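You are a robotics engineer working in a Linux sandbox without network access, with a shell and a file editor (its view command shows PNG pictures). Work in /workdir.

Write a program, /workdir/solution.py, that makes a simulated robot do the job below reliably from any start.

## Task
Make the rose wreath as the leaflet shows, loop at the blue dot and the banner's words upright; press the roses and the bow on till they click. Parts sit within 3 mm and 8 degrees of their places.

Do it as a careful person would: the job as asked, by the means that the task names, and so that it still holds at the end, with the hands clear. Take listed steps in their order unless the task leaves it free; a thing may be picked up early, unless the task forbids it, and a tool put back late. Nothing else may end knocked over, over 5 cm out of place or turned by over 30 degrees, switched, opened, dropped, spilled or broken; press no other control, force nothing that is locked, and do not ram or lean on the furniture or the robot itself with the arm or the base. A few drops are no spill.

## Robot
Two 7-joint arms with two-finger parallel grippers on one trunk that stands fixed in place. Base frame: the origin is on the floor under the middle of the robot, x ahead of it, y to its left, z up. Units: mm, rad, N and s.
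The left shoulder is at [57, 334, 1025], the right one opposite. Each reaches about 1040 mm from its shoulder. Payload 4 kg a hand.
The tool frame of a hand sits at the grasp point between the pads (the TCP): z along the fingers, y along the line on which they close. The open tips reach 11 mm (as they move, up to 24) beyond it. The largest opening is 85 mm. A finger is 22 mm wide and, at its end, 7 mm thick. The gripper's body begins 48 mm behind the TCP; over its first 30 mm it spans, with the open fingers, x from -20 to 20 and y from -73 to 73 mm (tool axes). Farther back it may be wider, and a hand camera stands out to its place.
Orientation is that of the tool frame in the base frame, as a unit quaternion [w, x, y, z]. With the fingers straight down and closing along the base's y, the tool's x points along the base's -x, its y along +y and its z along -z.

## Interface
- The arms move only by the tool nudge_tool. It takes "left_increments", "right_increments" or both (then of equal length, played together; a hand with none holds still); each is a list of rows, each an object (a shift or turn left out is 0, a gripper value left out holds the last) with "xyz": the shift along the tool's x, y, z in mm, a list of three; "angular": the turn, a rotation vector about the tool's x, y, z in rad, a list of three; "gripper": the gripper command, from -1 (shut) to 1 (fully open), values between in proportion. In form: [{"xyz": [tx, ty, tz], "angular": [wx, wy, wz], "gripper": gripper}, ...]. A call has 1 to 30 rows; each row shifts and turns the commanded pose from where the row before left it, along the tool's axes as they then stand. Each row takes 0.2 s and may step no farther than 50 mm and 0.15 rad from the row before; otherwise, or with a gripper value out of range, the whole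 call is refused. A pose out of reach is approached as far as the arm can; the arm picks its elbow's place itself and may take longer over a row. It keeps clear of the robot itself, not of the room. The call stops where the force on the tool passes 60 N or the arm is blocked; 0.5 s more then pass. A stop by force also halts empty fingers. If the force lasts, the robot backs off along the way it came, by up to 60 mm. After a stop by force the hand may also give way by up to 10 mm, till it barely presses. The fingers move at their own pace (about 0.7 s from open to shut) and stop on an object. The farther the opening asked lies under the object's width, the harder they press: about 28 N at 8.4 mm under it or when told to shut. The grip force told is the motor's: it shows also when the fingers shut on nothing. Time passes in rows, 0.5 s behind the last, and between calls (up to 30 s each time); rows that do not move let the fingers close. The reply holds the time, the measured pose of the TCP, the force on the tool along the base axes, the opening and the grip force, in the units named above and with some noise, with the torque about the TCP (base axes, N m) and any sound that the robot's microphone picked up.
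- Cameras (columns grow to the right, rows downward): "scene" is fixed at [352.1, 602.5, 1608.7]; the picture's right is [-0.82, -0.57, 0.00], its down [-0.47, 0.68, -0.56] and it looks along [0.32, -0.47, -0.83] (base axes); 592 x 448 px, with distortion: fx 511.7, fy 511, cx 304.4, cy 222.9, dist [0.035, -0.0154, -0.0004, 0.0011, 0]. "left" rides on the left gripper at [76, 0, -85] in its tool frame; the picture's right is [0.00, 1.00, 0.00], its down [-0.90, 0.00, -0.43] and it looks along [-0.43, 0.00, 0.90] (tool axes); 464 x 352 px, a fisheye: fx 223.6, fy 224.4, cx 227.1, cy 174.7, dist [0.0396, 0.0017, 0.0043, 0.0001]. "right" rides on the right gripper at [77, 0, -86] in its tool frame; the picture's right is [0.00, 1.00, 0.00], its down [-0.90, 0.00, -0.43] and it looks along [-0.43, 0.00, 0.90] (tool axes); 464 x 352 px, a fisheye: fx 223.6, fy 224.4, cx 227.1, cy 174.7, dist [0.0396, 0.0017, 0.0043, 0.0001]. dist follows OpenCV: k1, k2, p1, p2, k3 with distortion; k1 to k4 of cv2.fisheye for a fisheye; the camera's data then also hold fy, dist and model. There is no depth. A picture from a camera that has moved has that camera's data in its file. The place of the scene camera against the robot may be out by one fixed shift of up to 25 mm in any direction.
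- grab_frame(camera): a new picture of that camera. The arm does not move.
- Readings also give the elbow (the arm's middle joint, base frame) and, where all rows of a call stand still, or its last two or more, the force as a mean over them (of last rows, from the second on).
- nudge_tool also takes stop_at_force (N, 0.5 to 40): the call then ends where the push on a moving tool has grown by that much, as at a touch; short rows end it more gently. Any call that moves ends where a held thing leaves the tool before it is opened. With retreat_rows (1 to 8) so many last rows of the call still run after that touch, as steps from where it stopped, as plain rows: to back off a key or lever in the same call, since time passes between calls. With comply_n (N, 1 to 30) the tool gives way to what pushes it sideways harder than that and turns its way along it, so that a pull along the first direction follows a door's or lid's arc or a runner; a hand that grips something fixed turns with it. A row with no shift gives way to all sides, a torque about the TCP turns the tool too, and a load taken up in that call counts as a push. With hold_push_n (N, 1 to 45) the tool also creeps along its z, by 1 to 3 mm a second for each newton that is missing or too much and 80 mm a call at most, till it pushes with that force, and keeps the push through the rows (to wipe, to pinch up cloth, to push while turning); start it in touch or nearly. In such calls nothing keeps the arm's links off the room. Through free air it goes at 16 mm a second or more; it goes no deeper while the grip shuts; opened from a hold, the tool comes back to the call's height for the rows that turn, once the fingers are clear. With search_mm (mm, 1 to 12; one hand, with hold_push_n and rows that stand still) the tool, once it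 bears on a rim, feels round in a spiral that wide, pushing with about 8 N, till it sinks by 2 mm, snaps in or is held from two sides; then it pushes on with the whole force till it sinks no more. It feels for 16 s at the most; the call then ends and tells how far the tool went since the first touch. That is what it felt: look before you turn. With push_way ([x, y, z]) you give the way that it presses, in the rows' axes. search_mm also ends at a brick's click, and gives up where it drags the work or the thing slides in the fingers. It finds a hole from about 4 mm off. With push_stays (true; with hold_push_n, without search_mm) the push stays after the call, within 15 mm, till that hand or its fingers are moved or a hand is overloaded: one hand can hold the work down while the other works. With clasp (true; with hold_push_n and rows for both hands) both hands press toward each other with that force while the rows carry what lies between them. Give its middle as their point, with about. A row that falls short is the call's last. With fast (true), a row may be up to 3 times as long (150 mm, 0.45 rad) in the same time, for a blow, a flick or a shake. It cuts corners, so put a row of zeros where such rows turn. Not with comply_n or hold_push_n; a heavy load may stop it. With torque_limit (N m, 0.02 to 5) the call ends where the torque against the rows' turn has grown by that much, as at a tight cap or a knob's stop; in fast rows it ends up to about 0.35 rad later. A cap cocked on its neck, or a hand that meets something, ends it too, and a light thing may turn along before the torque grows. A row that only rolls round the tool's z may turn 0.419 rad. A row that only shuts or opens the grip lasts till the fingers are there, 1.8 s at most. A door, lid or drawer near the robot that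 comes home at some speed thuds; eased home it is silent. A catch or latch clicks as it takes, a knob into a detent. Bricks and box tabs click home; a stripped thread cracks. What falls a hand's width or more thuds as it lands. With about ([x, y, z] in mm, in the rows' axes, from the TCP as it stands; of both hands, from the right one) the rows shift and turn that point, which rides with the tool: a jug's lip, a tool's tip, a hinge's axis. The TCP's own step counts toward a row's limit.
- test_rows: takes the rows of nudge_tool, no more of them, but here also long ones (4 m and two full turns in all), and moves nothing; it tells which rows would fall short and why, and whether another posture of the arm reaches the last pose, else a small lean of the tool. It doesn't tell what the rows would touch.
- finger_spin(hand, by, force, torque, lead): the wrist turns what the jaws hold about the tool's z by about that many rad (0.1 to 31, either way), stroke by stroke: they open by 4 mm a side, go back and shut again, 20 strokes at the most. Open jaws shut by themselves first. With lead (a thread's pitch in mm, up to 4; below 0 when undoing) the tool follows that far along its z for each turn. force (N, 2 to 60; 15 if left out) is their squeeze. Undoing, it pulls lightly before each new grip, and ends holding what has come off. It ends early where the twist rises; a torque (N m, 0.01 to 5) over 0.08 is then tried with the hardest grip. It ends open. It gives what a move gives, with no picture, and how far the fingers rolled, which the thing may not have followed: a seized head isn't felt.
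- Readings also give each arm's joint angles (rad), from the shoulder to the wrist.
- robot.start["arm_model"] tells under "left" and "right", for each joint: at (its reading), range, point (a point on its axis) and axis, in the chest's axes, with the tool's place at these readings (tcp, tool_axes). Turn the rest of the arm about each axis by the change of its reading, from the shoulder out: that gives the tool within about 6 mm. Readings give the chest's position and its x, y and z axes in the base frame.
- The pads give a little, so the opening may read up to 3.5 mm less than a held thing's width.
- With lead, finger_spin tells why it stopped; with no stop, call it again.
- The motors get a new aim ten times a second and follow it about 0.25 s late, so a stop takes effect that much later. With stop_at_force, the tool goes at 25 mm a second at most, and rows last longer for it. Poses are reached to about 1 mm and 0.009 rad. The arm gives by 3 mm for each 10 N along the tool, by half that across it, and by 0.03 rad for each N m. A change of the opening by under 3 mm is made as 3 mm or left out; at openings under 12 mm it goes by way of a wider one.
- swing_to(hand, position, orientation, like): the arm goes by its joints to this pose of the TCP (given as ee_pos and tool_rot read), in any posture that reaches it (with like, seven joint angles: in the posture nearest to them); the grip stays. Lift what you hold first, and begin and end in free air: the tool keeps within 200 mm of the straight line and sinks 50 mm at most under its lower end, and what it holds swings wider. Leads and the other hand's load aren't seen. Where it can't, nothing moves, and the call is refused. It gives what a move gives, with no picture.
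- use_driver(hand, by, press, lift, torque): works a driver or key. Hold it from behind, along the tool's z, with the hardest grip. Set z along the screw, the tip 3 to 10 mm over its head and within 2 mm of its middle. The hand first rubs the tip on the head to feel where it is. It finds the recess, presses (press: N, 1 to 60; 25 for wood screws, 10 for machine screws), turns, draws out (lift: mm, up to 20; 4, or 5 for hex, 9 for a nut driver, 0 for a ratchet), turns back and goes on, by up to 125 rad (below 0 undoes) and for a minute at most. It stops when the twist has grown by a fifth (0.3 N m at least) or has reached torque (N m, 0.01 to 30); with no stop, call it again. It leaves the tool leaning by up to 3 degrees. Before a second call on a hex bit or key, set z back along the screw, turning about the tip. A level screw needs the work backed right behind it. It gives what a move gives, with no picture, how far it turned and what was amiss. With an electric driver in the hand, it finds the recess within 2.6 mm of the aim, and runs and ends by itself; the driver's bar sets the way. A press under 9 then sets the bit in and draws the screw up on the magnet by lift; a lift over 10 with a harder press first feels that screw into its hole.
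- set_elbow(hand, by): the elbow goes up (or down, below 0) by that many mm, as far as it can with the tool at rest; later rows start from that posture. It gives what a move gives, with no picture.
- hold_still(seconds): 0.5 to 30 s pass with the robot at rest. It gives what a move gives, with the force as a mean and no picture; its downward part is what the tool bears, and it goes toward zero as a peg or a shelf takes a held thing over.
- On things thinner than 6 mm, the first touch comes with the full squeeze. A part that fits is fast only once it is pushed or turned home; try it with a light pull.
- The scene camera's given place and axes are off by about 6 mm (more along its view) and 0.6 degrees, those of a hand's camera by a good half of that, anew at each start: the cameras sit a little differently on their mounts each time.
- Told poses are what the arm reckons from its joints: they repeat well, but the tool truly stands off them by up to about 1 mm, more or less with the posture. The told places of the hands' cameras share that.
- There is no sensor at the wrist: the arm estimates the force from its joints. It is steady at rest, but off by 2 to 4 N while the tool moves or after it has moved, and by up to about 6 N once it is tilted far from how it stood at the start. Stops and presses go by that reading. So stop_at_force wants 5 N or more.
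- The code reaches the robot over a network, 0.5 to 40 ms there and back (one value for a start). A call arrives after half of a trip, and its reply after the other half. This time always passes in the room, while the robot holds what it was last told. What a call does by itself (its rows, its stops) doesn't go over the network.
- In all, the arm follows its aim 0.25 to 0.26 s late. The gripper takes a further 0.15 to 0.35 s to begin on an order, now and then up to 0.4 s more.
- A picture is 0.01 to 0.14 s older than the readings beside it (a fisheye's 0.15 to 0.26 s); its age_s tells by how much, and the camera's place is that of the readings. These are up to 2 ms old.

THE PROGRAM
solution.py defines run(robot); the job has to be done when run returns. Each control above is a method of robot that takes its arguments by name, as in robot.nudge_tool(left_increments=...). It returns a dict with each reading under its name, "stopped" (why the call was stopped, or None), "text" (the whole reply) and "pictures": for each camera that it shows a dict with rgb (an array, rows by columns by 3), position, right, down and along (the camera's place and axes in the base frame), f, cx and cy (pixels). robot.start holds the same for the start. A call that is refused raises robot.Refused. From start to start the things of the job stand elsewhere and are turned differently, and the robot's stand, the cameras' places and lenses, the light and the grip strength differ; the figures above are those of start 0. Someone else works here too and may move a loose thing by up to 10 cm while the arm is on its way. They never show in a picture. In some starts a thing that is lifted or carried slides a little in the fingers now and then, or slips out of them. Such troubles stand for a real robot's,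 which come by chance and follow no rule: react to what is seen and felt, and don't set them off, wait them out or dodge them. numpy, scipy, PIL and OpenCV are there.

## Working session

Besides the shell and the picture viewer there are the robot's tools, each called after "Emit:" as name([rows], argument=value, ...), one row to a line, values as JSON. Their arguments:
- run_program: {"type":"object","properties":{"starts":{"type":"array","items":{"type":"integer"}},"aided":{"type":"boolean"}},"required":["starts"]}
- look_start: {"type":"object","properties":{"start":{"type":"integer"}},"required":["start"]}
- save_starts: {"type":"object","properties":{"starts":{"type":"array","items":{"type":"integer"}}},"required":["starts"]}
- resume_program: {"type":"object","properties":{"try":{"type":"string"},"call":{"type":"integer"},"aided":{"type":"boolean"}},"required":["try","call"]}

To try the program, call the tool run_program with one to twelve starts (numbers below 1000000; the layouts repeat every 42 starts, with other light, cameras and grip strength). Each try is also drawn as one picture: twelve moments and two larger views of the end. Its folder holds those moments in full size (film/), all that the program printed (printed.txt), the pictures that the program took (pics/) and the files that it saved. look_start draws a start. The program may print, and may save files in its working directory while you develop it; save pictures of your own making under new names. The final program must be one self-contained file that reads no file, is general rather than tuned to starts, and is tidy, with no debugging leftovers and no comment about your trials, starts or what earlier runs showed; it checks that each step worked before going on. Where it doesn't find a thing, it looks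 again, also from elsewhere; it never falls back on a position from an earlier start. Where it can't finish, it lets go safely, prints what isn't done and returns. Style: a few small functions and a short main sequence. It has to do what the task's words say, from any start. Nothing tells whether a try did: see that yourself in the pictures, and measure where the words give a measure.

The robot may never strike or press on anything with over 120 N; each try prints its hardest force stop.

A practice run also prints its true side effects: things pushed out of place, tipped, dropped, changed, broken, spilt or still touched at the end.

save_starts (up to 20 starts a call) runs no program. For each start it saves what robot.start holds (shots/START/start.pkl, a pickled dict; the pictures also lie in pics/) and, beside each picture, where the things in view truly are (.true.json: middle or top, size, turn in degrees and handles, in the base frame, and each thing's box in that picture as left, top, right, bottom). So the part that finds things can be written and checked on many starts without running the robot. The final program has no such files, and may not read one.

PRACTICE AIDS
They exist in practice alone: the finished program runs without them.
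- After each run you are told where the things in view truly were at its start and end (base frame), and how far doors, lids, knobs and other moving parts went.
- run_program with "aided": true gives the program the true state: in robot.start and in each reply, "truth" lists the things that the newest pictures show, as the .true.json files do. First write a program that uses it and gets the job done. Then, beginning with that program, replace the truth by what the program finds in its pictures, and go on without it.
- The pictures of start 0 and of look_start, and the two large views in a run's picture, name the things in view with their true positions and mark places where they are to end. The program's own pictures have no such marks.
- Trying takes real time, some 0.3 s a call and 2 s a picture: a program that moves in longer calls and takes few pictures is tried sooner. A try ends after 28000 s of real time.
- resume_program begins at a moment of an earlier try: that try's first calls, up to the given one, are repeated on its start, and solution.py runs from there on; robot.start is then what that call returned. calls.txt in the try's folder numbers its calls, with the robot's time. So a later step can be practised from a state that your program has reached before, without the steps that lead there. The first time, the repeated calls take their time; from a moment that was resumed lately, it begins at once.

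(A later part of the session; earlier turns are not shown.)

View /workdir/v/a.png

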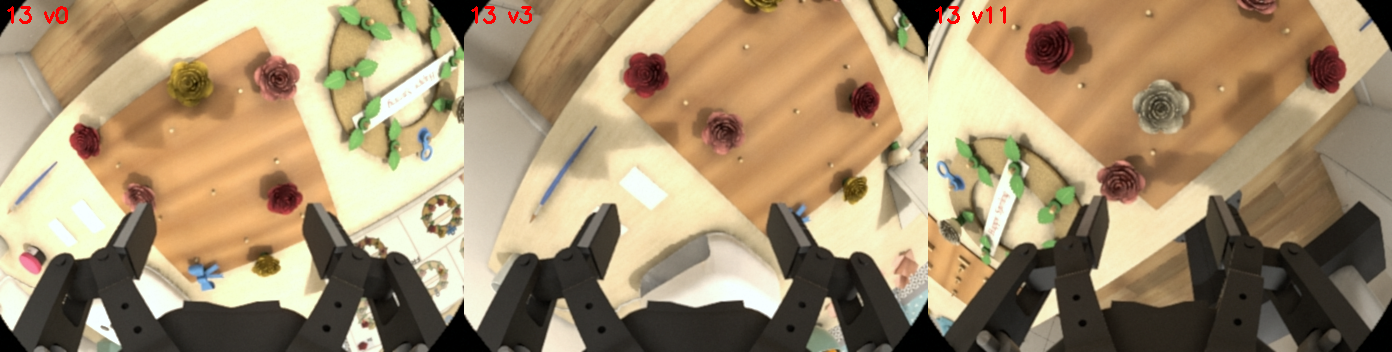

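```bash
cd /workdir; wc -l p/*.py; cat p/7_job.py
```

```text
  106 p/1_base.py
  132 p/2_view.py
   82 p/3_kinds.py
  182 p/4_fit.py
  140 p/5_hoop.py
  175 p/6_arm.py
  708 p/7_job.py
   15 p/9_main.py
 1540 total
# ---------------------------------------------------------------- the job

class Bench:
    """The two arms and what is known of the hoop."""

    def __init__(self, robot):
        self.skyline = Skyline()
        self.arms = self.left, self.right = Arm(robot, 'left', self.skyline), Arm(robot, 'right', self.skyline)
        self.hoop, self.active, self.home, self.overview, self.drawn_to = None, None, None, [], 0
        self.done, self.clutter, self.bumps, self.beneath = [], [], [], []
        self.dice = np.random.default_rng(0)

    def use(self, arm):
        if self.active not in (None, arm):
            self.active.park()
        self.active = arm
        return arm

    def centre(self):
        return np.r_[self.hoop[:2], HOOP_TOP]

    def tip(self, peg):
        return carry(hoop_pose(self.hoop), PEG_CIRCLE * unit(40. * peg) + PEG_TOP * UP)

    def known(self):
        """The parts on the wreath, and any that lies under the part being fetched, with their poses."""
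        return [(kind, place_of(self.hoop, kind, peg)) for kind, peg in self.done] + self.beneath

    def without_done(self, view):
        view.ignore('blue', self.tip(0) + lathe((DOT, HOOP_TOP - PEG_TOP)))
        for kind, pose in self.known():
            view.disregard(kind, pose)
        return view

    def blooms(self):
        """The tops of the roses that are on the wreath."""
        return [carry(place_of(self.hoop, kind, peg), kind.top * UP) for kind, peg in self.done if kind.top]

    def loose_blooms(self, but_at):
        """The tops of the roses and the bow that are still waiting."""
        return [carry(lead, kind.top * UP) for kind, lead in self.waiting() if kind.top and apart(lead[:3, 3], but_at) > 30]

    def waiting(self):
        """The parts that are still to be put on, with the poses at which they were sighted."""
        to_come = [kind for kind, _ in STEPS[len(self.done) + 1:]]
        return [(kind, lead) for arm in self.arms for kind, leads in arm.leads.items()
                for lead in [lead for lead in leads if lead[2, 3] > TABLE][:to_come.count(kind)]]

    def obstacles(self, near):
        """Points on the known things round a place."""
        points = [self.centre() + radius * unit(np.arange(0, 360, 5.)) for radius in np.linspace(HOOP_IN, HOOP_OUT, 5)]
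        points += [self.tip(peg) + lathe((3, 0), (3, -9))[::3] for peg in range(9) if apart(self.tip(peg), near) > 5]
        points += [carry(pose, kind.points) for kind, pose in self.known()]
        points += [carry(lead, kind.points) for kind, lead in self.waiting() if apart(lead[:3, 3], near) > 35]
        points = np.concatenate(points + self.clutter + self.bumps)
        return points[apart(points, near) < 90]


def find_hoop(bench):
    """Finds the hoop from high up with both cameras."""
    for x, y in ((520, 300), (560, 220), (480, 260)):
        for arm in bench.arms:
            arm.swing(x, y)
        bench.overview = [arm.look() for arm in bench.arms]
        bench.hoop, score = spot_hoop(bench.overview)
        if score > .18:
            bench.home = bench.centre()
            for arm, view in zip(bench.arms, bench.overview):
                arm.gains = white_balance([view], bench.hoop)
                bench.skyline.carve(view.correct(arm.error, arm.gains))
                arm.park()
            return
    raise Trouble('the hoop is not to be seen')


def calibrate(bench, arm):
    """Learns the camera's mount and colour cast from pictures of the bare hoop."""
    bench.use(arm)
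    stations = (40, 250, 0), (40, 175, .3), (130, 175, -.3), (130, 240, .3), (220, 240, -.3), (220, 175, .3), (265, 175, -.2)
    for least in (150, 120, 50):
        toward = heading_of(bench.centre() - SHOULDER[arm.side])
        views = [arm.look_at(bench.centre(), distance, toward + arm.sign * roll, aside) for roll, distance, aside in stations]
        views = list(filter(None, views))
        x, agreeing = fit_hoop(views, spot_hoop(views[:1])[0], (12, 6, 3, 1.5), calibrate=True)
        if agreeing > least * len(stations):
            bench.hoop, arm.error, arm.gains = x[:3], x[3:], white_balance(views, x)
            return
        relocate_hoop(bench, arm)
    raise Trouble(f'the {arm.side} camera does not show the hoop well')


def relocate_hoop(bench, arm):
    """Looks for the hoop afresh, from well above."""
    for distance, back in ((290, 0), (260, 50), (320, 100), (230, -50)):
        view = arm.look_at(bench.centre() - [back, 0, 0], distance)
        if view:
            hoop, agreeing = max((fit_hoop([view], guess, (9, 4, 2, 1.5)) for guess in (bench.hoop, spot_hoop([view])[0])), key=lambda found: found[1])
            if agreeing > 60:
                bench.hoop = hoop
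                return view
    raise Trouble('the hoop is not to be seen')


def track_hoop(bench, view):
    """Takes the hoop's place from its edges; tells whether it was found."""
    hoop, agreeing = fit_hoop([view], bench.hoop, (4, 2, 1.5))
    if agreeing >= 25:
        bench.hoop = hoop
    return agreeing >= 25


def free_peg(bench, view, kind, peg):
    """The tip of a peg, if it shows free to take that part."""
    base = 0 if kind.top or peg in (2, 7) else 7.5 if peg else DOT
    return spot_peg(view, bench.tip(peg), kind.seat - 1.5 * bool(kind.top), base)


def track_peg(bench, view, kind, peg):
    """Turns and shifts the hoop's pose so that it agrees with a peg as seen; tells whether that peg shows free."""
    tip = free_peg(bench, view, kind, peg)
    if tip is not None:
        bench.hoop[2] += .6 * wrapped(heading_of(tip - bench.centre()) - bench.hoop[2] - 40 * peg)
        bench.hoop[:2] += (tip - bench.tip(peg))[:2]
    return tip is not None


def room_to_pull(bench, views):
    """How far the hoop should come toward the robot for both hands to reach all of its pegs, and can over bare table."""
    wanted = bench.hoop[0] - min(620, 60 + np.sqrt(680 ** 2 - (abs(bench.hoop[1]) + 330) ** 2))
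    rim = np.r_[bench.hoop[:2], TABLE] + (HOOP_OUT - 2) * unit(np.arange(130, 231, 5.))
    for pull in np.arange(25, wanted, 5):
        if np.max([view.sample(view.mask('table') * view.open, rim - [pull + 5, 0, 0]) for view in views], 0).mean() < .8:
            return pull
    return wanted


def draw_hoop_near(bench):
    """Takes a hoop that lies too far off by its band and slides it toward the robot."""
    for _ in range(3):
        if bench.hoop[0] < bench.drawn_to + 25 or room_to_pull(bench, bench.overview) < 10:
            break
        arm = bench.use(bench.left if bench.hoop[1] > -30 else bench.right)
        pull = room_to_pull(bench, bench.overview + [relocate_hoop(bench, arm)])
        note('pull', pull)
        between_pegs = 180 + wrapped(bench.hoop[2] + 20 - 180, 40)
        at = np.r_[bench.hoop[:2], TABLE + 3.5 + tip_reach(45)] + PEG_CIRCLE * unit(between_pegs)
        tool = tool_pose(at, between_pegs - 180 + 90 * arm.sign)
        arm.grip(70)
        arm.travel(raised(tool, 60))
        if pull > 0 and arm.feel(tool, 8):
            arm.grip(38)
            if arm.holding() and abs(arm.read('opening') - 43) < 3:
                arm.feel(frame([-pull, 0, 0]) @ tool, 15)
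                bench.hoop[0] += arm.pose[0, 3] - at[0]
                bench.drawn_to = bench.hoop[0]
            arm.grip(70)
        arm.go(raised(arm.pose, 60), step=10)
        relocate_hoop(bench, arm)


def outline_of_board(views, about):
    """The corners of the board on which the parts are laid out."""
    grid = level_grid(about - 230, about + 230, BOARD, 2.)
    labels, _ = ndimage.label(opened(overlay(views, 'board', grid), disc(7)) > .5)
    board = labels == 1 + np.bincount(labels[apart(grid, about) < 130], minlength=2)[1:].argmax()
    return cv2.boxPoints(cv2.minAreaRect(np.float32(grid[board][:, :2])))


def search(bench, arm, kind):
    """Yields places where a loose part may lie: from the last survey first, then from new ones."""
    side = bench.home + [10, 300 * arm.sign, 0]
    for spots in ([], [(-80, -70), (80, -70), (80, 90), (-80, 90)], [(0, -300), (-130, -180), (-130, 0), (0, 170), (130, 0), (100, -200)]):
        if spots:
            arm.grip(85)
            bench.beneath.clear()
            views = [arm.look_at(side + [x, y * arm.sign, 0], 250) for x, y in spots]
            arm.survey = [bench.without_done(view) for view in views if view]
            arm.leads = {}
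            arm.board = outline_of_board(arm.survey, side)
        if not arm.survey:
            continue
        if not arm.leads:
            for other in (ROSES + [BOW] if arm is bench.right else [BANNER, LOOP, LEAF]):
                arm.leads[other] = [pose for pose in sightings(other, arm.survey, side - [0, 100 * arm.sign, 0], 420) if is_loose(bench, other, pose)]
        while arm.leads[kind]:
            yield arm.leads[kind].pop(0)


def is_loose(bench, kind, pose):
    """Whether a pose is one for a part still to be put on: not among tall things, and not where a finished step is."""
    at = carry(pose, kind.contact)
    taken = [place_of(bench.hoop, done, peg)[:3, 3] for done, peg in bench.done if done.colours == kind.colours]
    return at[0] > 340 and bench.skyline.at(at) < 880 and all(apart(at, place) > 22 for place in taken)


class Hold:
    """A family of grips on a part: poses of the tool in its frame, how badly each grips, and how badly it suits the peg."""

    def __init__(self, gap, squeeze, options):
        self.gap, self.squeeze = gap, squeeze
        self.grips, self.loose, self.unsuited = map(np.array, zip(*options))


@cache
def holds_of(kind):
    """The usual way to hold a part, and other ways for one that has fallen."""
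    def grip(spot, heading, tilt, lean=0, aside=0, depth=kind.depth, opening=kind.squeeze[-1] + 2):
        return spot @ tool_pose([0, 0, 0], heading, tilt, lean) @ frame([aside, 0, depth - tip_reach(opening)])

    tilts = range(-180, 180, 5) if kind in ROSES else range(-100, 101, 5)
    leans = np.arange(-4, 4.1) * kind.give[1] if kind.give[1] else [0]
    usual = [(grip(frame(kind.contact), heading, tilt, lean), (lean / (kind.give[1] or 1)) ** 2, (tilt / kind.give[0]) ** 2)
             for heading, tilt, lean in product({*kind.headings, 180}, tilts, leans)]
    holds = [Hold(kind.gap, kind.squeeze, usual)]
    if kind is BOW:
        ends = frame(15.8 * UP) @ turn('z', 90)
        all_round = product((0, 180), range(-180, 180, 10), range(-20, 21, 10))
        holds.append(Hold(74, [63.5, 54], [(grip(ends, *angles, opening=59), 2 + (angles[2] / 5) ** 2, np.inf) for angles in all_round]))
    if kind in (LEAF, LOOP):
        narrow = [(pose, loose + 1, unsuited) for pose, loose, unsuited in usual]
        for over, heading, side, tilt, lean in product((0, 180), (0, 180), (-1, 1), range(20, 46, 5), leans):
            corner = frame(kind.middle * UP) @ turn('x', over) @ turn('z', heading) @ frame([-3 * side, 0, 1 - kind.middle[2]])
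            narrow.append((grip(corner, 0, side * tilt, lean, -11 * side, 0), 1 + (lean / kind.give[1]) ** 2, (tilt / kind.give[0]) ** 2))
        holds.append(Hold(23, [0], narrow))
    return holds


def squeezed(kind, held):
    """How parts at these poses in the tool frame come to sit between the pads: in their middle, the bow also square to them."""
    held, across = held.copy(), held[:, :3, 1]
    contact = carry(held, kind.contact[None])[:, 0]
    contact[:, 1] = 0
    if kind is BOW:
        squaring = np.cross(across, [0, 1, 0]) * np.trunc(1.2 * across[:, 1:2])
        held[:, :3, :3] = Rotation.from_rotvec(squaring).as_matrix() @ held[:, :3, :3]
    held[:, :3, 3] = contact - held[:, :3, :3] @ kind.contact
    return held


def releases(held):
    """Orientations in which the tool can come down to the table, and the cost of each in setting held parts upright."""
    tools = np.array([tool_pose([0, 0, 0], 0, tilt, lean) for tilt in range(-70, 31, 4) for lean in range(-28, 29, 4)])
    left_over = np.degrees(np.arccos(np.clip(held[..., :3, 2] @ tools[:, 2, :3].T, -1, 1)))
    return tools, left_over / 4 + (180 - slant_of(tools)) ** 2 / 1000


def lowest_tip(tools, opening):
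    return carry(tools, hand_points(opening)[:4])[..., 2].min(-1)


def tools_for(bench, arm, kind, goal, held):
    """The poses of the tool that bring a part to its goal, for each way it may be turned there and each way it is held; their costs.

    Where the arm is too short, the part leans by a few degrees toward the shoulder.
    """
    tools = np.array([goal @ turn('z', heading) for heading in kind.headings])[:, None] @ np.linalg.inv(held)
    wrist, about = arm.wrist(tools).reshape(-1, 3) + 38 * UP, frame(goal[:3, 3])
    short = np.clip((np.linalg.norm(wrist, axis=1) - 712) / 5.5, 0, 5)
    leans = np.tile(np.eye(4), (len(short), 1, 1))
    leans[:, :3, :3] = Rotation.from_rotvec(short[:, None] * unit(heading_of(wrist) - 90), degrees=True).as_matrix()
    tools = about @ leans.reshape(tools.shape) @ np.linalg.inv(about) @ tools
    return tools, arm.strain(tools, kind.gap, bench.blooms(), goal[:3, 3]) + short.reshape(tools.shape[:2])


def weigh_grips(bench, arm, kind, hold, part, goal):
    """The likelier poses of the tool for one hold on a part, their costs, and how much of these is owed to things in the way."""
    tools = part @ hold.grips
    contact = carry(part, kind.contact)
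    level = HOOP_TOP + 3 if apart(contact, bench.centre()) < 135 else BOARD
    floor = max(TABLE + .8, min(contact[2] - 2.5, level + 1.2))
    if kind is BOW and slant_of(part) < 35 and hold.gap == kind.gap:
        floor = contact[2] - kind.depth - .3  # over its tails
    elif kind is BOW:
        floor = min(floor, carry(part, kind.points)[:, 2].min() + 1.5)
    lift = np.maximum(0, floor - np.minimum(lowest_tip(tools, hold.squeeze[-1]), lowest_tip(tools, hold.gap)))
    tools[:, :3, 3] -= tools[:, :3, 2] * lift[:, None]
    held = squeezed(kind, np.linalg.inv(tools) @ part)
    costs = hold.loose + (2 * lift / kind.depth) ** 2 + 40 * np.maximum(0, lift / kind.depth - .7)
    costs += arm.strain(tools, hold.gap, bench.blooms() + bench.loose_blooms(contact), contact)
    costs += abs(arm.roll(tools) - arm.roll(arm.pose)) / 150 + 1e3 * (slant_of(tools) < 105)
    costs += releases(held)[1].min(1) if goal is None else hold.unsuited
    best = np.argsort(costs)[:300]
    hindrance = 3 * clash(tools[best], hold.gap, bench.obstacles(contact))
    return tools[best], costs[best] + hindrance + (0 if goal is None else tools_for(bench, arm, kind, goal, held[best])[1].min(0)), hindrance


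def choose_grip(bench, arm, kind, part, goal, noise):
    """How to take a part so that it can be brought to its goal, or without one stood up: the cost, the hindrance, the tool's pose and the hold."""
    options = [(cost, hindrance, tool, hold) for hold in holds_of(kind)
               for tool, cost, hindrance in zip(*weigh_grips(bench, arm, kind, hold, part, goal))]
< truncated lines 301-415 >
...nch.obstacles(spots[0])) + np.repeat(apart(spots, spots[0]) / 3, len(tools) / len(spots))
    return tools[costs.argmin()]


def way_out(bench, arm, kind, part):
    """The shift that takes a part past the things round it to where there is most room for the fingers."""
    points, contact = carry(part, kind.points), carry(part, kind.contact)
    filled = KDTree(np.concatenate([(points[span, None, :2] + points[span, :2]).reshape(-1, 2) / 2 for span, _ in kind.spans]))
    things = bench.obstacles(contact)

    def worth(way):
        rubbing = sum(max(0, 3 - filled.query((things - share * way)[:, :2])[0].min(initial=3)) for share in (.25, .5, .75, 1))
        over_edge = max(0, min(contact[0], arm.board[:, 0].min() + 15) - (contact + way)[0])
        room = apart(things, contact + way).min(initial=min(26 + kind.gap / 4, 8 + abs(inside_board(arm, contact + way))))
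        toppling = (.3 * abs(way @ part[:3, 2]) - .1 * way @ part[:3, 2]) * is_on_edge(kind, part)
        return room + toppling - 3 * rubbing - over_edge - 30 * (bench.skyline.at(points + way).max() > 830) - apart(way, 0) / 10

    return max((length * unit(heading) for length in (14, 28, 44) for heading in range(0, 360, 15)), key=worth)


def drag_clear(bench, arm, kind, part):
    """Slides a part out from among other things, under the shut finger tips."""
    bench.bumps.clear()
    points, middle, way = carry(part, kind.points), carry(part, kind.middle), way_out(bench, arm, kind, part)
    top = np.r_[middle[:2], points[apart(points, middle) < 14, 2].max()]
    tool = finger_tips_on(bench, arm, np.r_[[top], top + 8 * unit(np.arange(0, 360, 60.))], 10 if apart(top, SHOULDER[arm.side]) < 690 else 30)
    note('drag', way, tool)
    arm.grip(0)
    arm.travel(raised(tool, 10))
    arm.feel(raised(tool, -1), 6, 2)
    arm.play([{}] * 3 + arm.rows(frame(way + 5 * unit(heading_of(way))) @ arm.pose, 3), hold_push_n=6)
    note('dragged', arm.measured(), arm.read('force'))
    arm.play(arm.rows(raised(arm.pose, 35), 10))
    arm.pose = arm.measured()
    arm.leads[kind][0] = frame(way) @ part


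def take(bench, arm, kind, part, tool, hold):
    """Grips a part and lifts it."""
    arm.gap = max(hold.gap, kind.gap)
    if hold.gap != kind.gap:
        arm.grip(hold.gap)
    arm.settle(tool @ frame(-25 * UP))
    if not arm.feel(tool, 8) and np.linalg.norm((arm.pose - tool)[:3, 3]) > 3:
        bench.bumps.append(carry(arm.measured(), box((0,), (-hold.gap / 2 - 4, hold.gap / 2 + 4), (tip_reach(hold.gap),))))
        raise Trouble(f'the fingers met something beside the {kind.name}')
    arm.pinch(hold.squeeze[0], hold.squeeze[-1])
    if kind in (LOOP, LEAF) and abs(arm.read('opening') - COLLAR) > 2.5:
        arm.grip(hold.gap)
        raise Trouble(f'the fingers did not close on the collar of the {kind.name}')
    arm.held, arm.taken_from = squeezed(kind, np.linalg.inv(arm.measured()) @ part[None])[0], part
    arm.at_grip = arm.look() if kind in ROSES else None
    note('gripped', arm.read('opening'), arm.read('grasp_force'))
    arm.go(raised(arm.pose, 28), step=6)
    if not arm.holding():
        raise Trouble(f'the {kind.name} is not in the fingers')


def look_in_hand(bench, arm, kind):
    """Takes a picture and checks in it how the part sits in the fingers."""
    view = bench.without_done(arm.look())
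    if not arm.holding():
        raise Trouble(f'the {kind.name} has left the fingers')
    if kind in ROSES:
        moved, likeness = drift(arm.at_grip, view, view.pixels(carry(view.tool @ arm.held, 30 * UP)))
        note('drift', moved, likeness)
        if moved > 3.5 or likeness < .2:
            raise Trouble(f'the {kind.name} has slid in the fingers')
    else:
        seen, misfit = fit(kind, [view], view.tool @ arm.held, (3, .8, 1, 8, 6, 3) if kind is BOW else (2, 1.2, 1, 1.5, 3, 2))
        note('in hand', np.linalg.inv(view.tool @ arm.held) @ seen, misfit)
        if misfit > .45:
            raise Trouble(f'the {kind.name} has slid in the fingers')
        arm.held = np.linalg.inv(view.tool) @ seen
    view.disregard(kind, view.tool @ arm.held)
    return view


def vantage(bench, arm, kind, tool, peg):
    """A pose beside the tool's from which the camera looks down on the peg, past the held part, which stays over the table."""
    def slopes(points):
        return points[..., :2] / points[..., 2:]

    poses = np.array([frame(shift) @ tool for shift in level_grid((-90, -90), (91, 91), 0, 10).reshape(-1, 3)])
    ray = bench.tip(peg) - carry(poses, CAMERA_AT[None])[:, 0]
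    seen, hidden = slopes(ray @ tool[:3, :3]), slopes(np.r_[carry(arm.held, kind.points), hand_points(kind.gap)[:8]] - CAMERA_AT)
    blocked = (apart(seen[:, None], hidden).min(1) < .16) | (seen[:, 0] < -.5) | (seen[:, 0] > .15)
    costs = arm.strain(poses, kind.gap) + (8 * apart(ray, 0) / ray[:, 2]) ** 2 + 100 * blocked
    costs += np.maximum(0, min(bench.tip(peg)[0], arm.board[:, 0].min() + 15) - (poses @ arm.held)[:, 0, 3])
    return poses[(costs + apart(poses[:, :3, 3], tool[:3, 3]) / 20).argmin()]


def line_up(bench, arm, kind, peg):
    """Brings the part over its peg; gives the tool's pose with the part just on the peg's tip."""
    def over_tip():
        tools, costs = tools_for(bench, arm, kind, raised(place_of(bench.hoop, kind, peg), PEG_TOP - kind.seat), arm.held[None])
        return tools[(costs + abs(arm.roll(tools) - arm.roll(arm.pose)) / 150).argmin(), 0]

    for count in range(4):
        tool = over_tip()
        high = raised(tool, 38 if kind.top else 18)
        arm.travel(high if kind is BANNER else vantage(bench, arm, kind, high, peg), high[2, 3])
        view = look_in_hand(bench, arm, kind)
        found = track_hoop(bench, view) or count
        if found and kind is not BANNER:
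            found = track_peg(bench, view, kind, peg) or (count and not kind.top)
        if not found:
            relocate_hoop(bench, arm)
        elif apart(over_tip()[:3, 3], tool[:3, 3]) < 8:
            tool = over_tip()
            arm.travel(raised(tool, 8), high[2, 3])
            return tool
    raise Trouble(f'the {kind.name} could not be lined up with its peg')


def thread(arm, kind, tool):
    """Lowers the part onto its peg, trying round about where it lands on the tip."""
    hops = [np.zeros(3)] + [r * unit(a) for r, step in ((1.5, 60), (2.9, 30)) for a in range(0, 360, step)]
    for count, hop in enumerate(hops):
        arm.settle(frame(hop + 3 * UP) @ tool)
        over = arm.pose
        arm.play(arm.rows(raised(over, -6.5), 1.2) + [{}, {}])
        lag = arm.read('ee_pos')[2] - arm.pose[2, 3]
        note('probe', count, hop @ tool[:3, :3], lag, arm.read('force'), arm.read('grasp_force'))
        if not arm.holding():
            raise Trouble(f'the {kind.name} has left the fingers')
        if lag < 1.3:
            down = raised(over, kind.seat - PEG_TOP - 3 + (1.5 if kind.top else .3))
            floor = TABLE + 1.5 if kind is BANNER else kind.seat + .7
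            down = raised(down, max(0, floor - lowest_tip(down, kind.squeeze[-1])))
            arm.feel(down, 7, 2.5)
            note('seated', arm.read('ee_pos')[2] - down[2, 3], arm.read('force'))
            if arm.read('ee_pos')[2] - down[2, 3] < (3 if kind.top else 6):
                return
        arm.play(arm.rows(over, 4))
    raise Trouble(f'the {kind.name} does not go onto its peg')


def straighten(bench, arm, kind, peg):
    """Makes sure that the held part is round its peg, and turns it to where it has to point."""
    look_in_hand(bench, arm, kind)
    goal, part = place_of(bench.hoop, kind, peg), arm.measured() @ arm.held
    note('on peg', np.linalg.inv(goal) @ part)
    if apart(part[:3, 3], goal[:3, 3]) > 5 or slant_of(part) > 18:
        raise Trouble(f'the {kind.name} is not on its peg')
    twist = wrapped(heading_of(goal[:3, 0]) - heading_of(part[:3, 0]), kind.period)
    if kind in (LOOP, LEAF, BOW) and abs(twist) > 2:
        arm.play(arm.rows(frame(part[:3, 3]) @ turn('z', twist) @ frame(-part[:3, 3]) @ arm.pose))


def clings(arm, kind):
    """Whether a part has gone along with one of the opening fingers."""
    view = arm.look()
    seen, misfit = fit(kind, [view], view.tool @ arm.held, (3, 8, 2, 4, 4, 15))
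    note('clings', np.linalg.inv(view.tool) @ seen, misfit)
    return misfit < .3 and abs(carry(np.linalg.inv(view.tool) @ seen, kind.contact)[1]) > 5


def let_go(arm, kind, back=12):
    """Opens the fingers and draws back; a leaf that is caught on a finger is rocked loose first."""
    arm.grip(arm.gap)
    pose, tips = arm.pose, frame(tip_reach(kind.gap) * UP)
    for rock in (-20, 20, -28, 28):
        if kind is LEAF and slant_of(pose @ arm.held) < 18 and clings(arm, kind):
            arm.play(arm.rows(raised(pose @ tips @ turn('y', rock) @ np.linalg.inv(tips), 1)) + arm.rows(pose) + [{}])
        else:
            break
    arm.go(arm.pose @ frame(-back * UP), raised(arm.pose @ frame(-back * UP), 25), step=8)


def standing_up(bench, arm, kind):
    """The pose of the tool that puts the held part on a free place of the board, as nearly upright as the hand has room for."""
    spot, options = free_spot(bench, arm), []
    tools, costs = releases(arm.held)
    for tool, cost in zip(tools[costs < costs.min() + 5], costs[costs < costs.min() + 5]):
        tool = frame(-carry(tool @ arm.held, kind.middle)) @ tool
        hand = carry(tool, hand_points(arm.gap))[:, 2]
        lowest = min(carry(tool @ arm.held, kind.points)[:, 2].min(), hand[:8].min() - 1, hand[8:].min() - 20)
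        options += [(frame(spot - lowest * UP) @ turn('z', heading) @ tool, cost) for heading in range(0, 360, 15)]
    tools, costs = map(np.array, zip(*options))
    goal = place_of(bench.hoop, *STEPS[len(bench.done)])
    askew = abs(wrapped(heading_of((tools @ arm.held)[:, :3, 0]) - heading_of(goal[:3, 0]), kind.period)) * (kind not in ROSES)
    tall = [top + 8 * UP for top in bench.blooms() + bench.loose_blooms(spot)]
    costs += arm.strain(tools, arm.gap, tall) - (slant_of(tools) - 180) ** 2 / 500
    return tools[(costs + abs(arm.roll(tools) - arm.roll(arm.pose)) / 150 + askew / 30).argmin()]


def set_down(bench, arm, kind):
    """Stands the held part on the board; the long banner goes back to where it was."""
    tool = arm.taken_from @ np.linalg.inv(arm.held) if kind is BANNER else standing_up(bench, arm, kind)
    part = tool @ arm.held
    note('set down', part, arm.angles(tool))
    arm.travel(raised(tool, 12), tool[2, 3] + 62)
    arm.feel(raised(tool, -1.5), 8, 1.5)
    arm.leads[kind].insert(0, frame([*part[:2, 3], BOARD]))
    let_go(arm, kind, 12 if slant_of(part) < 20 else 60)


def back_off(bench, arm, kind):
    """Goes up with open fingers, or else puts down what is still in them."""
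    if not arm.holding():
        arm.grip(max(arm.gap, arm.read('opening')))
    arm.play(arm.rows(raised(arm.pose, 25), 8))
    if arm.holding():
        set_down(bench, arm, kind)


def press(bench, arm, kind, peg):
    """Presses the part down with the shut finger tips till it clicks, or is felt to be home."""
    arm.grip(0)
    tool = finger_tips_on(bench, arm, carry(place_of(bench.hoop, kind, peg), kind.top * UP[None]))
    arm.travel(raised(tool, 12), tool[2, 3] + 12)
    for depth in range(7, 38, 3):
        if arm.clicked or arm.read('force')[2] > 32:
            break
        arm.play(arm.rows(raised(tool, -depth), 2.5) + [{}])
        note('press', depth, arm.read('ee_pos')[2] - tool[2, 3], arm.read('force'), arm.clicked)
    home = arm.clicked or (arm.read('force')[2] > 28 and -4 < arm.read('ee_pos')[2] - tool[2, 3] < 0)
    arm.play(arm.rows(raised(tool, 15), 6))
    if not home:
        raise Trouble(f'the {kind.name} did not click')


def sits_right(bench, view, kind, peg):
    """Checks in a picture that the part sits on its peg as the leaflet shows."""
    goal = place_of(bench.hoop, kind, peg)
    seen, misfit = fit(kind, [view], raised(goal, 1.5 * bool(kind.top)), (4, 4, .1, 1, 1, 10))
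    off = np.linalg.inv(goal) @ seen
    note('check', off, misfit)
    if kind.top and (misfit > .2 or apart(off[:3, 3], 0) > 2.5) and free_peg(bench, view, kind, peg) is not None:
        return False
    if kind in ROSES:
        return misfit < .6 and apart(off[:3, 3], 0) < 7
    return misfit < .45 and apart(off[:3, 3], 0) < 5 and abs(heading_of(off[:3, 0])) < 5


def is_on(bench, arm, kind, peg):
    """Looks afresh whether the part has got onto its peg."""
    arm.grip(85)
    relocate_hoop(bench, arm)
    view = arm.look_at(bench.tip(peg), 165)
    if view is None:
        return False
    bench.without_done(view)
    track_hoop(bench, view)
    return sits_right(bench, view, kind, peg)


def fetch(bench, arm, kind, peg, attempt):
    """Finds a part and takes it up so that it can go on its peg; one that lies awkwardly is stood on the board first."""
    for count in range(6):
        found = next(filter(None, (examine(bench, arm, kind, lead, peg, attempt + count) for lead in search(bench, arm, kind))), None)
        if found is None:
            raise Trouble(f'no loose {kind.name} is to be seen')
        part, tool, hold, direct = found
        arm.leads[kind].insert(0, part)
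        if hold is None:
            drag_clear(bench, arm, kind, part)
            continue
        take(bench, arm, kind, part, tool, hold)
        arm.leads[kind].pop(0)
        if direct:
            return
        set_down(bench, arm, kind)
    raise Trouble(f'the {kind.name} could not be taken the right way round')


def place(bench, arm, kind, peg):
    """Puts the held part on its peg and lets it go."""
    thread(arm, kind, line_up(bench, arm, kind, peg))
    if not arm.clicked:
        straighten(bench, arm, kind, peg)
    let_go(arm, kind)
    if not sits_right(bench, bench.without_done(arm.look()), kind, peg) and not arm.clicked:
        raise Trouble(f'the {kind.name} does not sit right')


def put_on(bench, kind, peg):
    """Does one step of the leaflet, trying again where something goes wrong."""
    arm = bench.right if kind.top else bench.left
    arm.clicked = False
    for attempt in range(8):
        try:
            if attempt:
                back_off(bench, arm, kind)
            draw_hoop_near(bench)
            bench.use(arm)
            if not (attempt and is_on(bench, arm, kind, peg)):
                fetch(bench, arm, kind, peg, attempt)
                place(bench, arm, kind, peg)
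            if kind.top:
                press(bench, arm, kind, peg)
            bench.done.append((kind, peg))
            bench.clutter, bench.bumps = [], []
            return
        except Trouble as trouble:
            print(f'Peg {peg}: {trouble}.')
            if not arm.holding():
                arm.leads.get(kind, []).insert(0, frame([*arm.pose[:2, 3], TABLE]))
    with suppress(Trouble):
        back_off(bench, arm, kind)
    raise Trouble(f'the {kind.name} for peg {peg} could not be put on')
```

```bash
cd /workdir; cat p/6_arm.py; cat p/9_main.py; cat hooks.py
```

```text
# ---------------------------------------------------------------- the arms

def hand_points(opening):
    """Points on the outside of the hand and its camera, in the tool frame."""
    y, z = opening / 2, tip_reach(opening)
    return np.r_[box((-11, 11), (-y - 8, y + 8), (z,)), box((-11, 11), (-y - 14, y + 14), (z - 20,)),
                 box((-15, 15), (-y - 34, y + 34), (z - 46,)), box((-20, 20), (-58 - y / 3, 58 + y / 3), (-55,)),
                 box((-42, 42), (-35, 0, 35), (-90, -130, -170, -215, -260, -300)), box((60, 100), (-22, 22), (-66,))]


def clash(tools, opening, obstacles):
    """By how many mm some points reach into the way of the fingers, for each pose of the tool."""
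    x, y, z = np.moveaxis((obstacles - tools[:, None, :3, 3]) @ tools[:, :3, :3], -1, 0)
    behind = tip_reach(opening) - z
    return np.min([13 + .1 * behind - abs(x), opening / 2 + 9 + .55 * behind - abs(y), behind + 1], 0).max(1, initial=0)


class Arm:
    def __init__(self, robot, side, skyline):
        self.robot, self.side, self.skyline, self.reply = robot, side, skyline, robot.start
        self.sign = 1 if side == 'left' else -1
        self.error, self.gains = np.zeros(6), np.ones(3)
        self.pose = self.measured()
        self.clicked, self.held, self.gap, self.taken_from, self.at_grip = False, None, 85, None, None
        self.survey, self.close_up, self.leads, self.board = [], [], {}, None

    def read(self, name):
        return np.array(self.reply[f'{self.side}_{name}'], float)

    def measured(self):
        return frame(self.read('ee_pos'), Rotation.from_quat(np.roll(self.read('tool_rot'), -1)).as_matrix())

    def wrist(self, pose):
        return pose[..., :3, 3] - 309.5 * pose[..., :3, 2] - SHOULDER[self.side]

    def roll(self, pose):
        """The heading against the arm's own direction, counted so that the last joint works from 25 to 280 degrees."""
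        across = pose[..., :3, 1]
        return (self.sign * (heading_of(across) - 90 - heading_of(self.wrist(pose))) + 27) % 360 - 27

    def heading(self, pose):
        return heading_of(self.wrist(pose)) + self.sign * self.roll(pose)

    def angles(self, pose):
        """The tool's spin, counted the way round that the wrist allows, and its slant about the base's x and y; in degrees."""
        slant = Rotation.align_vectors(-pose[:3, 2], UP)[0]
        spin = heading_of(slant.inv().apply(-pose[:3, 0]))
        return np.r_[self.heading(pose) + wrapped(spin - self.heading(pose)), slant.as_rotvec(degrees=True)[:2]]

    def strain(self, poses, opening, others=(), own=None):
        """How awkward poses are, for reach and for what stands round them; over about 10 is not to be tried."""
        reach = np.linalg.norm(self.wrist(poses) + 30 * UP, axis=-1)
        cost = np.maximum(0, reach - 700) ** 2 / 60 + np.maximum(0, 400 - reach) / 10
        cost += np.maximum(0, abs(self.roll(poses) - 152) - 120) ** 2 / 15 + (slant_of(poses) - 180) ** 2 / 500
        points = carry(poses, hand_points(opening))
        ground = self.skyline.at(points) + 4
        if own is not None:
            ground[apart(points, own) < 42] = TABLE
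        for other in others:
            ground = np.maximum(ground, other[2] - 6 * np.maximum(0, apart(points, other) - 25))
        sunk = np.maximum(ground, TABLE + 25) - points[..., 2]
        sunk[..., :8] = np.where(ground > TABLE + 25, sunk, 0)[..., :8]
        return cost + np.minimum(np.maximum(0, sunk).max(-1), 60) / 2

    def play(self, rows, **options):
        for first in range(0, len(rows), 30):
            self.reply = self.robot.nudge_tool(**{self.side + '_increments': rows[first:first + 30]}, **options)
            self.clicked |= 'snap' in str(self.reply.get('heard'))
            if self.reply['stopped'] or 'out of reach' in self.reply['text']:
                self.pose = self.measured()
            if self.reply['stopped']:
                return False
        return True

    def rows(self, pose, step=45.):
        """Rows along a straight line, turning the way round that the wrist allows."""
        first, last = np.r_[self.pose[:3, 3], self.angles(self.pose)], np.r_[pose[:3, 3], self.angles(pose)]
        count = int(max(np.linalg.norm((last - first)[:3]) / step, abs(last - first)[3:].sum() / 8)) + 1
        way = [frame(x[:3], Rotation.from_rotvec([*x[4:], 0], degrees=True).as_matrix()) @ tool_pose([0, 0, 0], x[3])
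               for x in np.linspace(first, last, count + 1)]
        self.pose = pose
        return [{'xyz': step[:3, 3].tolist(), 'angular': Rotation.from_matrix(step[:3, :3]).as_rotvec().tolist()}
                for step in (np.linalg.inv(a) @ b for a, b in zip(way, way[1:]))]

    def go(self, *way, step=45., **options):
        """Goes through poses in free air and makes sure that it got there."""
        if not self.play([row for pose in way for row in self.rows(pose, step)] + [{}, {}], **options):
            raise Trouble(f'the {self.side} arm was stopped: {self.reply["stopped"]}')
        measured = self.measured()
        if np.linalg.norm((measured - way[-1])[:3, 3]) > 5 or angle_between(measured, way[-1]) > 3:
            self.pose = measured
            raise Trouble(f'the {self.side} arm did not get to {way[-1][:3, 3].round()}')
        turned = Rotation.from_matrix(measured[:3, :3] @ self.pose[:3, :3].T).as_rotvec()
        self.pose = frame((.7 * self.pose + .3 * measured)[:3, 3], Rotation.from_rotvec(.3 * turned).as_matrix() @ self.pose[:3, :3])

    def swing(self, ahead, out):
        """Goes high over a place on its own side by the joints, into the posture from which the wrist turns farthest."""
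        pose = tool_pose([ahead, out * self.sign, 1000], 15 * self.sign)
        turned = np.roll(Rotation.from_matrix(pose[:3, :3]).as_quat(), 1)
        with suppress(self.robot.Refused):
            self.reply = self.robot.swing_to(hand=self.side, position=pose[:3, 3].tolist(), orientation=turned.tolist(), like=ELBOW_UP)
            self.pose = self.measured()
        note('swung', self.read('joint angles'))
        self.travel(pose)

    def untwist(self):
        """A steep slant of the hand can leave the wrist bent the wrong way, where it soon comes to its stops."""
        if self.read('joint angles')[5] < 0:
            with suppress(Trouble):
                self.travel(tool_pose([500, 330 * self.sign, 1000], self.heading(self.pose)), 950)
            self.swing(520, 300)

    def settle(self, pose):
        """Goes to a pose close by and takes out what the joints leave over."""
        for _ in range(3):
            self.go(pose, step=10)
            if apart(self.read('ee_pos'), pose[:3, 3]) < .4:
                break
            self.pose = frame(self.read('ee_pos'), self.pose[:3, :3])

    def travel(self, pose, height=875.):
        """Up, across at a height of the TCP, and down."""
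        way = []
        for end in (self.pose, pose):
            if end[2, 3] < height:
                over = raised(end, height - end[2, 3])
                wrist = self.wrist(over)
                way.append(frame(-max(0, np.linalg.norm(wrist) - 722) * unit(heading_of(wrist))) @ over)
        self.go(*way, pose)

    def feel(self, pose, force, step=5.):
        """Moves gently toward a pose; tells whether it got there without meeting that force."""
        return self.play(self.rows(pose, step) + [{}], stop_at_force=force)

    def grip(self, opening):
        self.play([{'gripper': opening / 42.5 - 1}, {}])

    def pinch(self, opening, least):
        """Feels for a brittle part, each time from wider and a little farther, and grips it firmly only from a light touch."""
        self.grip(opening)
        while self.read('grasp_force') < 4 and opening > least:
            note('pinch', opening, self.read('opening'), self.read('grasp_force'))
            touching = self.read('grasp_force') > .45
            if not touching:
                self.grip(opening + 4)
            opening -= 3.05 if touching else .6
            self.grip(opening)

    def holding(self):
        return self.read('grasp_force') > 2 and self.read('opening') > 3

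    def look(self):
        picture = self.robot.grab_frame(camera=self.side)['pictures'][self.side]
        return View(picture, float(self.read('opening'))).correct(self.error, self.gains)

    def look_at(self, target, distance, heading=None, aside=0, ahead=-.17):
        """Takes a picture of a place from above, at about that heading if one is given; None if it is out of reach."""
        self.untwist()
        heading = self.heading(self.pose) if heading is None else heading
        eyes = [CAMERA_AT + distance * np.array(way) for way in ((ahead, aside, .985), (-.45, aside, .92), (-.45, aside, 1.15))]
        options = [(tool_pose(target, heading + by, tilt) @ frame(-eye), abs(by) / 60 + 3 * rank)
                   for rank, eye in enumerate(eyes) for by in range(-180, 180, 15) for tilt in (0, 10, 20, 30)]
        poses, costs = map(np.array, zip(*options))
        costs += self.strain(poses, self.read('opening'))
        if costs.min() > 16:
            return None
        self.travel(poses[costs.argmin()])
        view = self.look()
        self.skyline.carve(view)
        return view

    def park(self):
        self.travel(tool_pose([420, 450 * self.sign, 1000], 45 * self.sign), 920)


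def run(robot):
    bench = Bench(robot)
    try:
        find_hoop(bench)
        draw_hoop_near(bench)
        for arm in (bench.right, bench.left):
            calibrate(bench, arm)
        for kind, peg in STEPS:
            put_on(bench, kind, peg)
    except (Trouble, robot.Refused) as trouble:
        print(f'Stopped: {trouble}.')
        print('Not done:', ', '.join(f'{kind.name} on peg {peg}' for kind, peg in STEPS[len(bench.done):]))
    for arm in bench.arms:
        with suppress(Trouble, robot.Refused):
            arm.park()


# ---- development hooks
import pickle, sys, traceback
_LOG=open('log.txt','w'); _REC=[]; _R=[None]; _N=[0]; _T=[0]
def _f(a):
    if isinstance(a,np.ndarray) and a.shape==(4,4):
        return '<%.1f %.1f %.1f|%.1f %.1f %.1f>'%(*a[:3,3],*Rotation.from_matrix(a[:3,:3]).as_euler('ZYX',degrees=True))
    if isinstance(a,np.ndarray) and a.ndim: return '['+' '.join('%.1f'%v for v in a.ravel())+']'
    if isinstance(a,(float,np.floating,np.ndarray)): return '%.2f'%a
    return str(a)
def note(*a): _LOG.write('c%d '%_N[0]+' '.join(map(_f,a))+'\n'); _LOG.flush()
_print=print
def print(*a): _print(*a); note('!!',*a)
class _Robot:
    def __init__(s,r): s.r=r; s.start=r.start; s.Refused=r.Refused; s.pic=0
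    def __getattr__(s,n):
        def f(**k):
            _N[0]+=1; r=getattr(s.r,n)(**k); _R[0]=r; _T[0]=r.get('time',_T[0])
            if n!='grab_frame' and n!='test_rows' and (r.get('stopped') or 'heard' in r or 'out of reach' in r['text']): note('   event',r.get('stopped'),r.get('heard'),('OOR '+' '.join(l for l in r['text'].split('\n') if 'out of reach' in l)[:400]+str(r['left_joint angles'])+str(r['right_joint angles']))*('out of reach' in r['text']))
            return r
        return f
_VIEWS=[]
_look=Arm.look
def look(s):
    v=_look(s); v.n=len(_VIEWS); p=_R[0]['pictures'][s.side]
    _VIEWS.append(dict(pic=dict(p,rgb=cv2.imencode('.png',p['rgb'])[1]),opening=v.opening,error=s.error,gains=s.gains,side=s.side,truth=_R[0].get('truth'),call=_N[0])); note('   view',v.n,s.side,v.tool[:3,3],s.angles(v.tool)); return v
Arm.look=look
_fit=fit
def fit(kind,views,pose,slack,*a):
    r=_fit(kind,views,pose,slack,*a); _REC.append((sys._getframe(1).f_code.co_name,kind.name,[v.n for v in views],pose,slack,r,_N[0])); return r
_fh=fit_hoop
def fit_hoop(views,hoop,*a,**k):
    r=_fh(views,hoop,*a,**k); note('hoop',[v.n for v in views],r[0],r[1]); return r
_put=put_on
def put_on(bench,kind,peg):
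    note('=====',kind.name,peg,'t',_T[0]); _B[0]=bench; _put(bench,kind,peg)
_B=[None]
_run=run
import os
FROM=10
DROP=0.0
LIFT=0.5
ONLY=()
if ONLY: STEPS[:]=[s for s in STEPS if s[0] in ONLY or s[0] is BANNER]
_lifted=set()
_dice=np.random.default_rng()
_play=Arm.play
def play(s,rows,**k):
    fn=sys._getframe(2).f_code.co_name, sys._getframe(3).f_code.co_name
    if DROP and fn==('travel','line_up') and len(rows)>8 and s.holding() and _dice.random()<DROP:
        n=int(_dice.integers(max(2,len(rows)//3),len(rows)-1)); op=float(s.read('opening'))+14
        rows=[dict(r) for r in rows[:n+1]]; rows[max(0,n-2)]['gripper']=op/42.5-1
        _play(s,rows); s.pose=s.measured(); s.reply=dict(s.reply,stopped='TEST DROP'); return False
    if LIFT and sys._getframe(1).f_code.co_name=='go' and fn[0]=='take' and s.holding() and len(_B[0].done)>=FROM and len(_B[0].done) not in _lifted:
        _lifted.add(len(_B[0].done))
        if _dice.random()<LIFT or len(_B[0].done)==18:
            op=float(s.read('opening'))+14; d=_dice.normal(0,7,2).tolist()
            _play(s,rows[:-2]+[{'xyz':d+[0.]},{},{'gripper':op/42.5-1},{},{}]); s.pose=s.measured(); s.reply=dict(s.reply,stopped='TEST DROP'); return False
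    return _play(s,rows,**k)
Arm.play=play
def run(robot):
    try: _run(_Robot(robot))
    except Exception: _print(traceback.format_exc()[-900:]); note('!! CRASH',traceback.format_exc())
    note('end t',_T[0])
    pickle.dump(dict(views=_VIEWS,fits=_REC,sky=_B[0] and _B[0].skyline.height,hoop=_B[0] and _B[0].hoop),open('rec.pkl','wb'))
```

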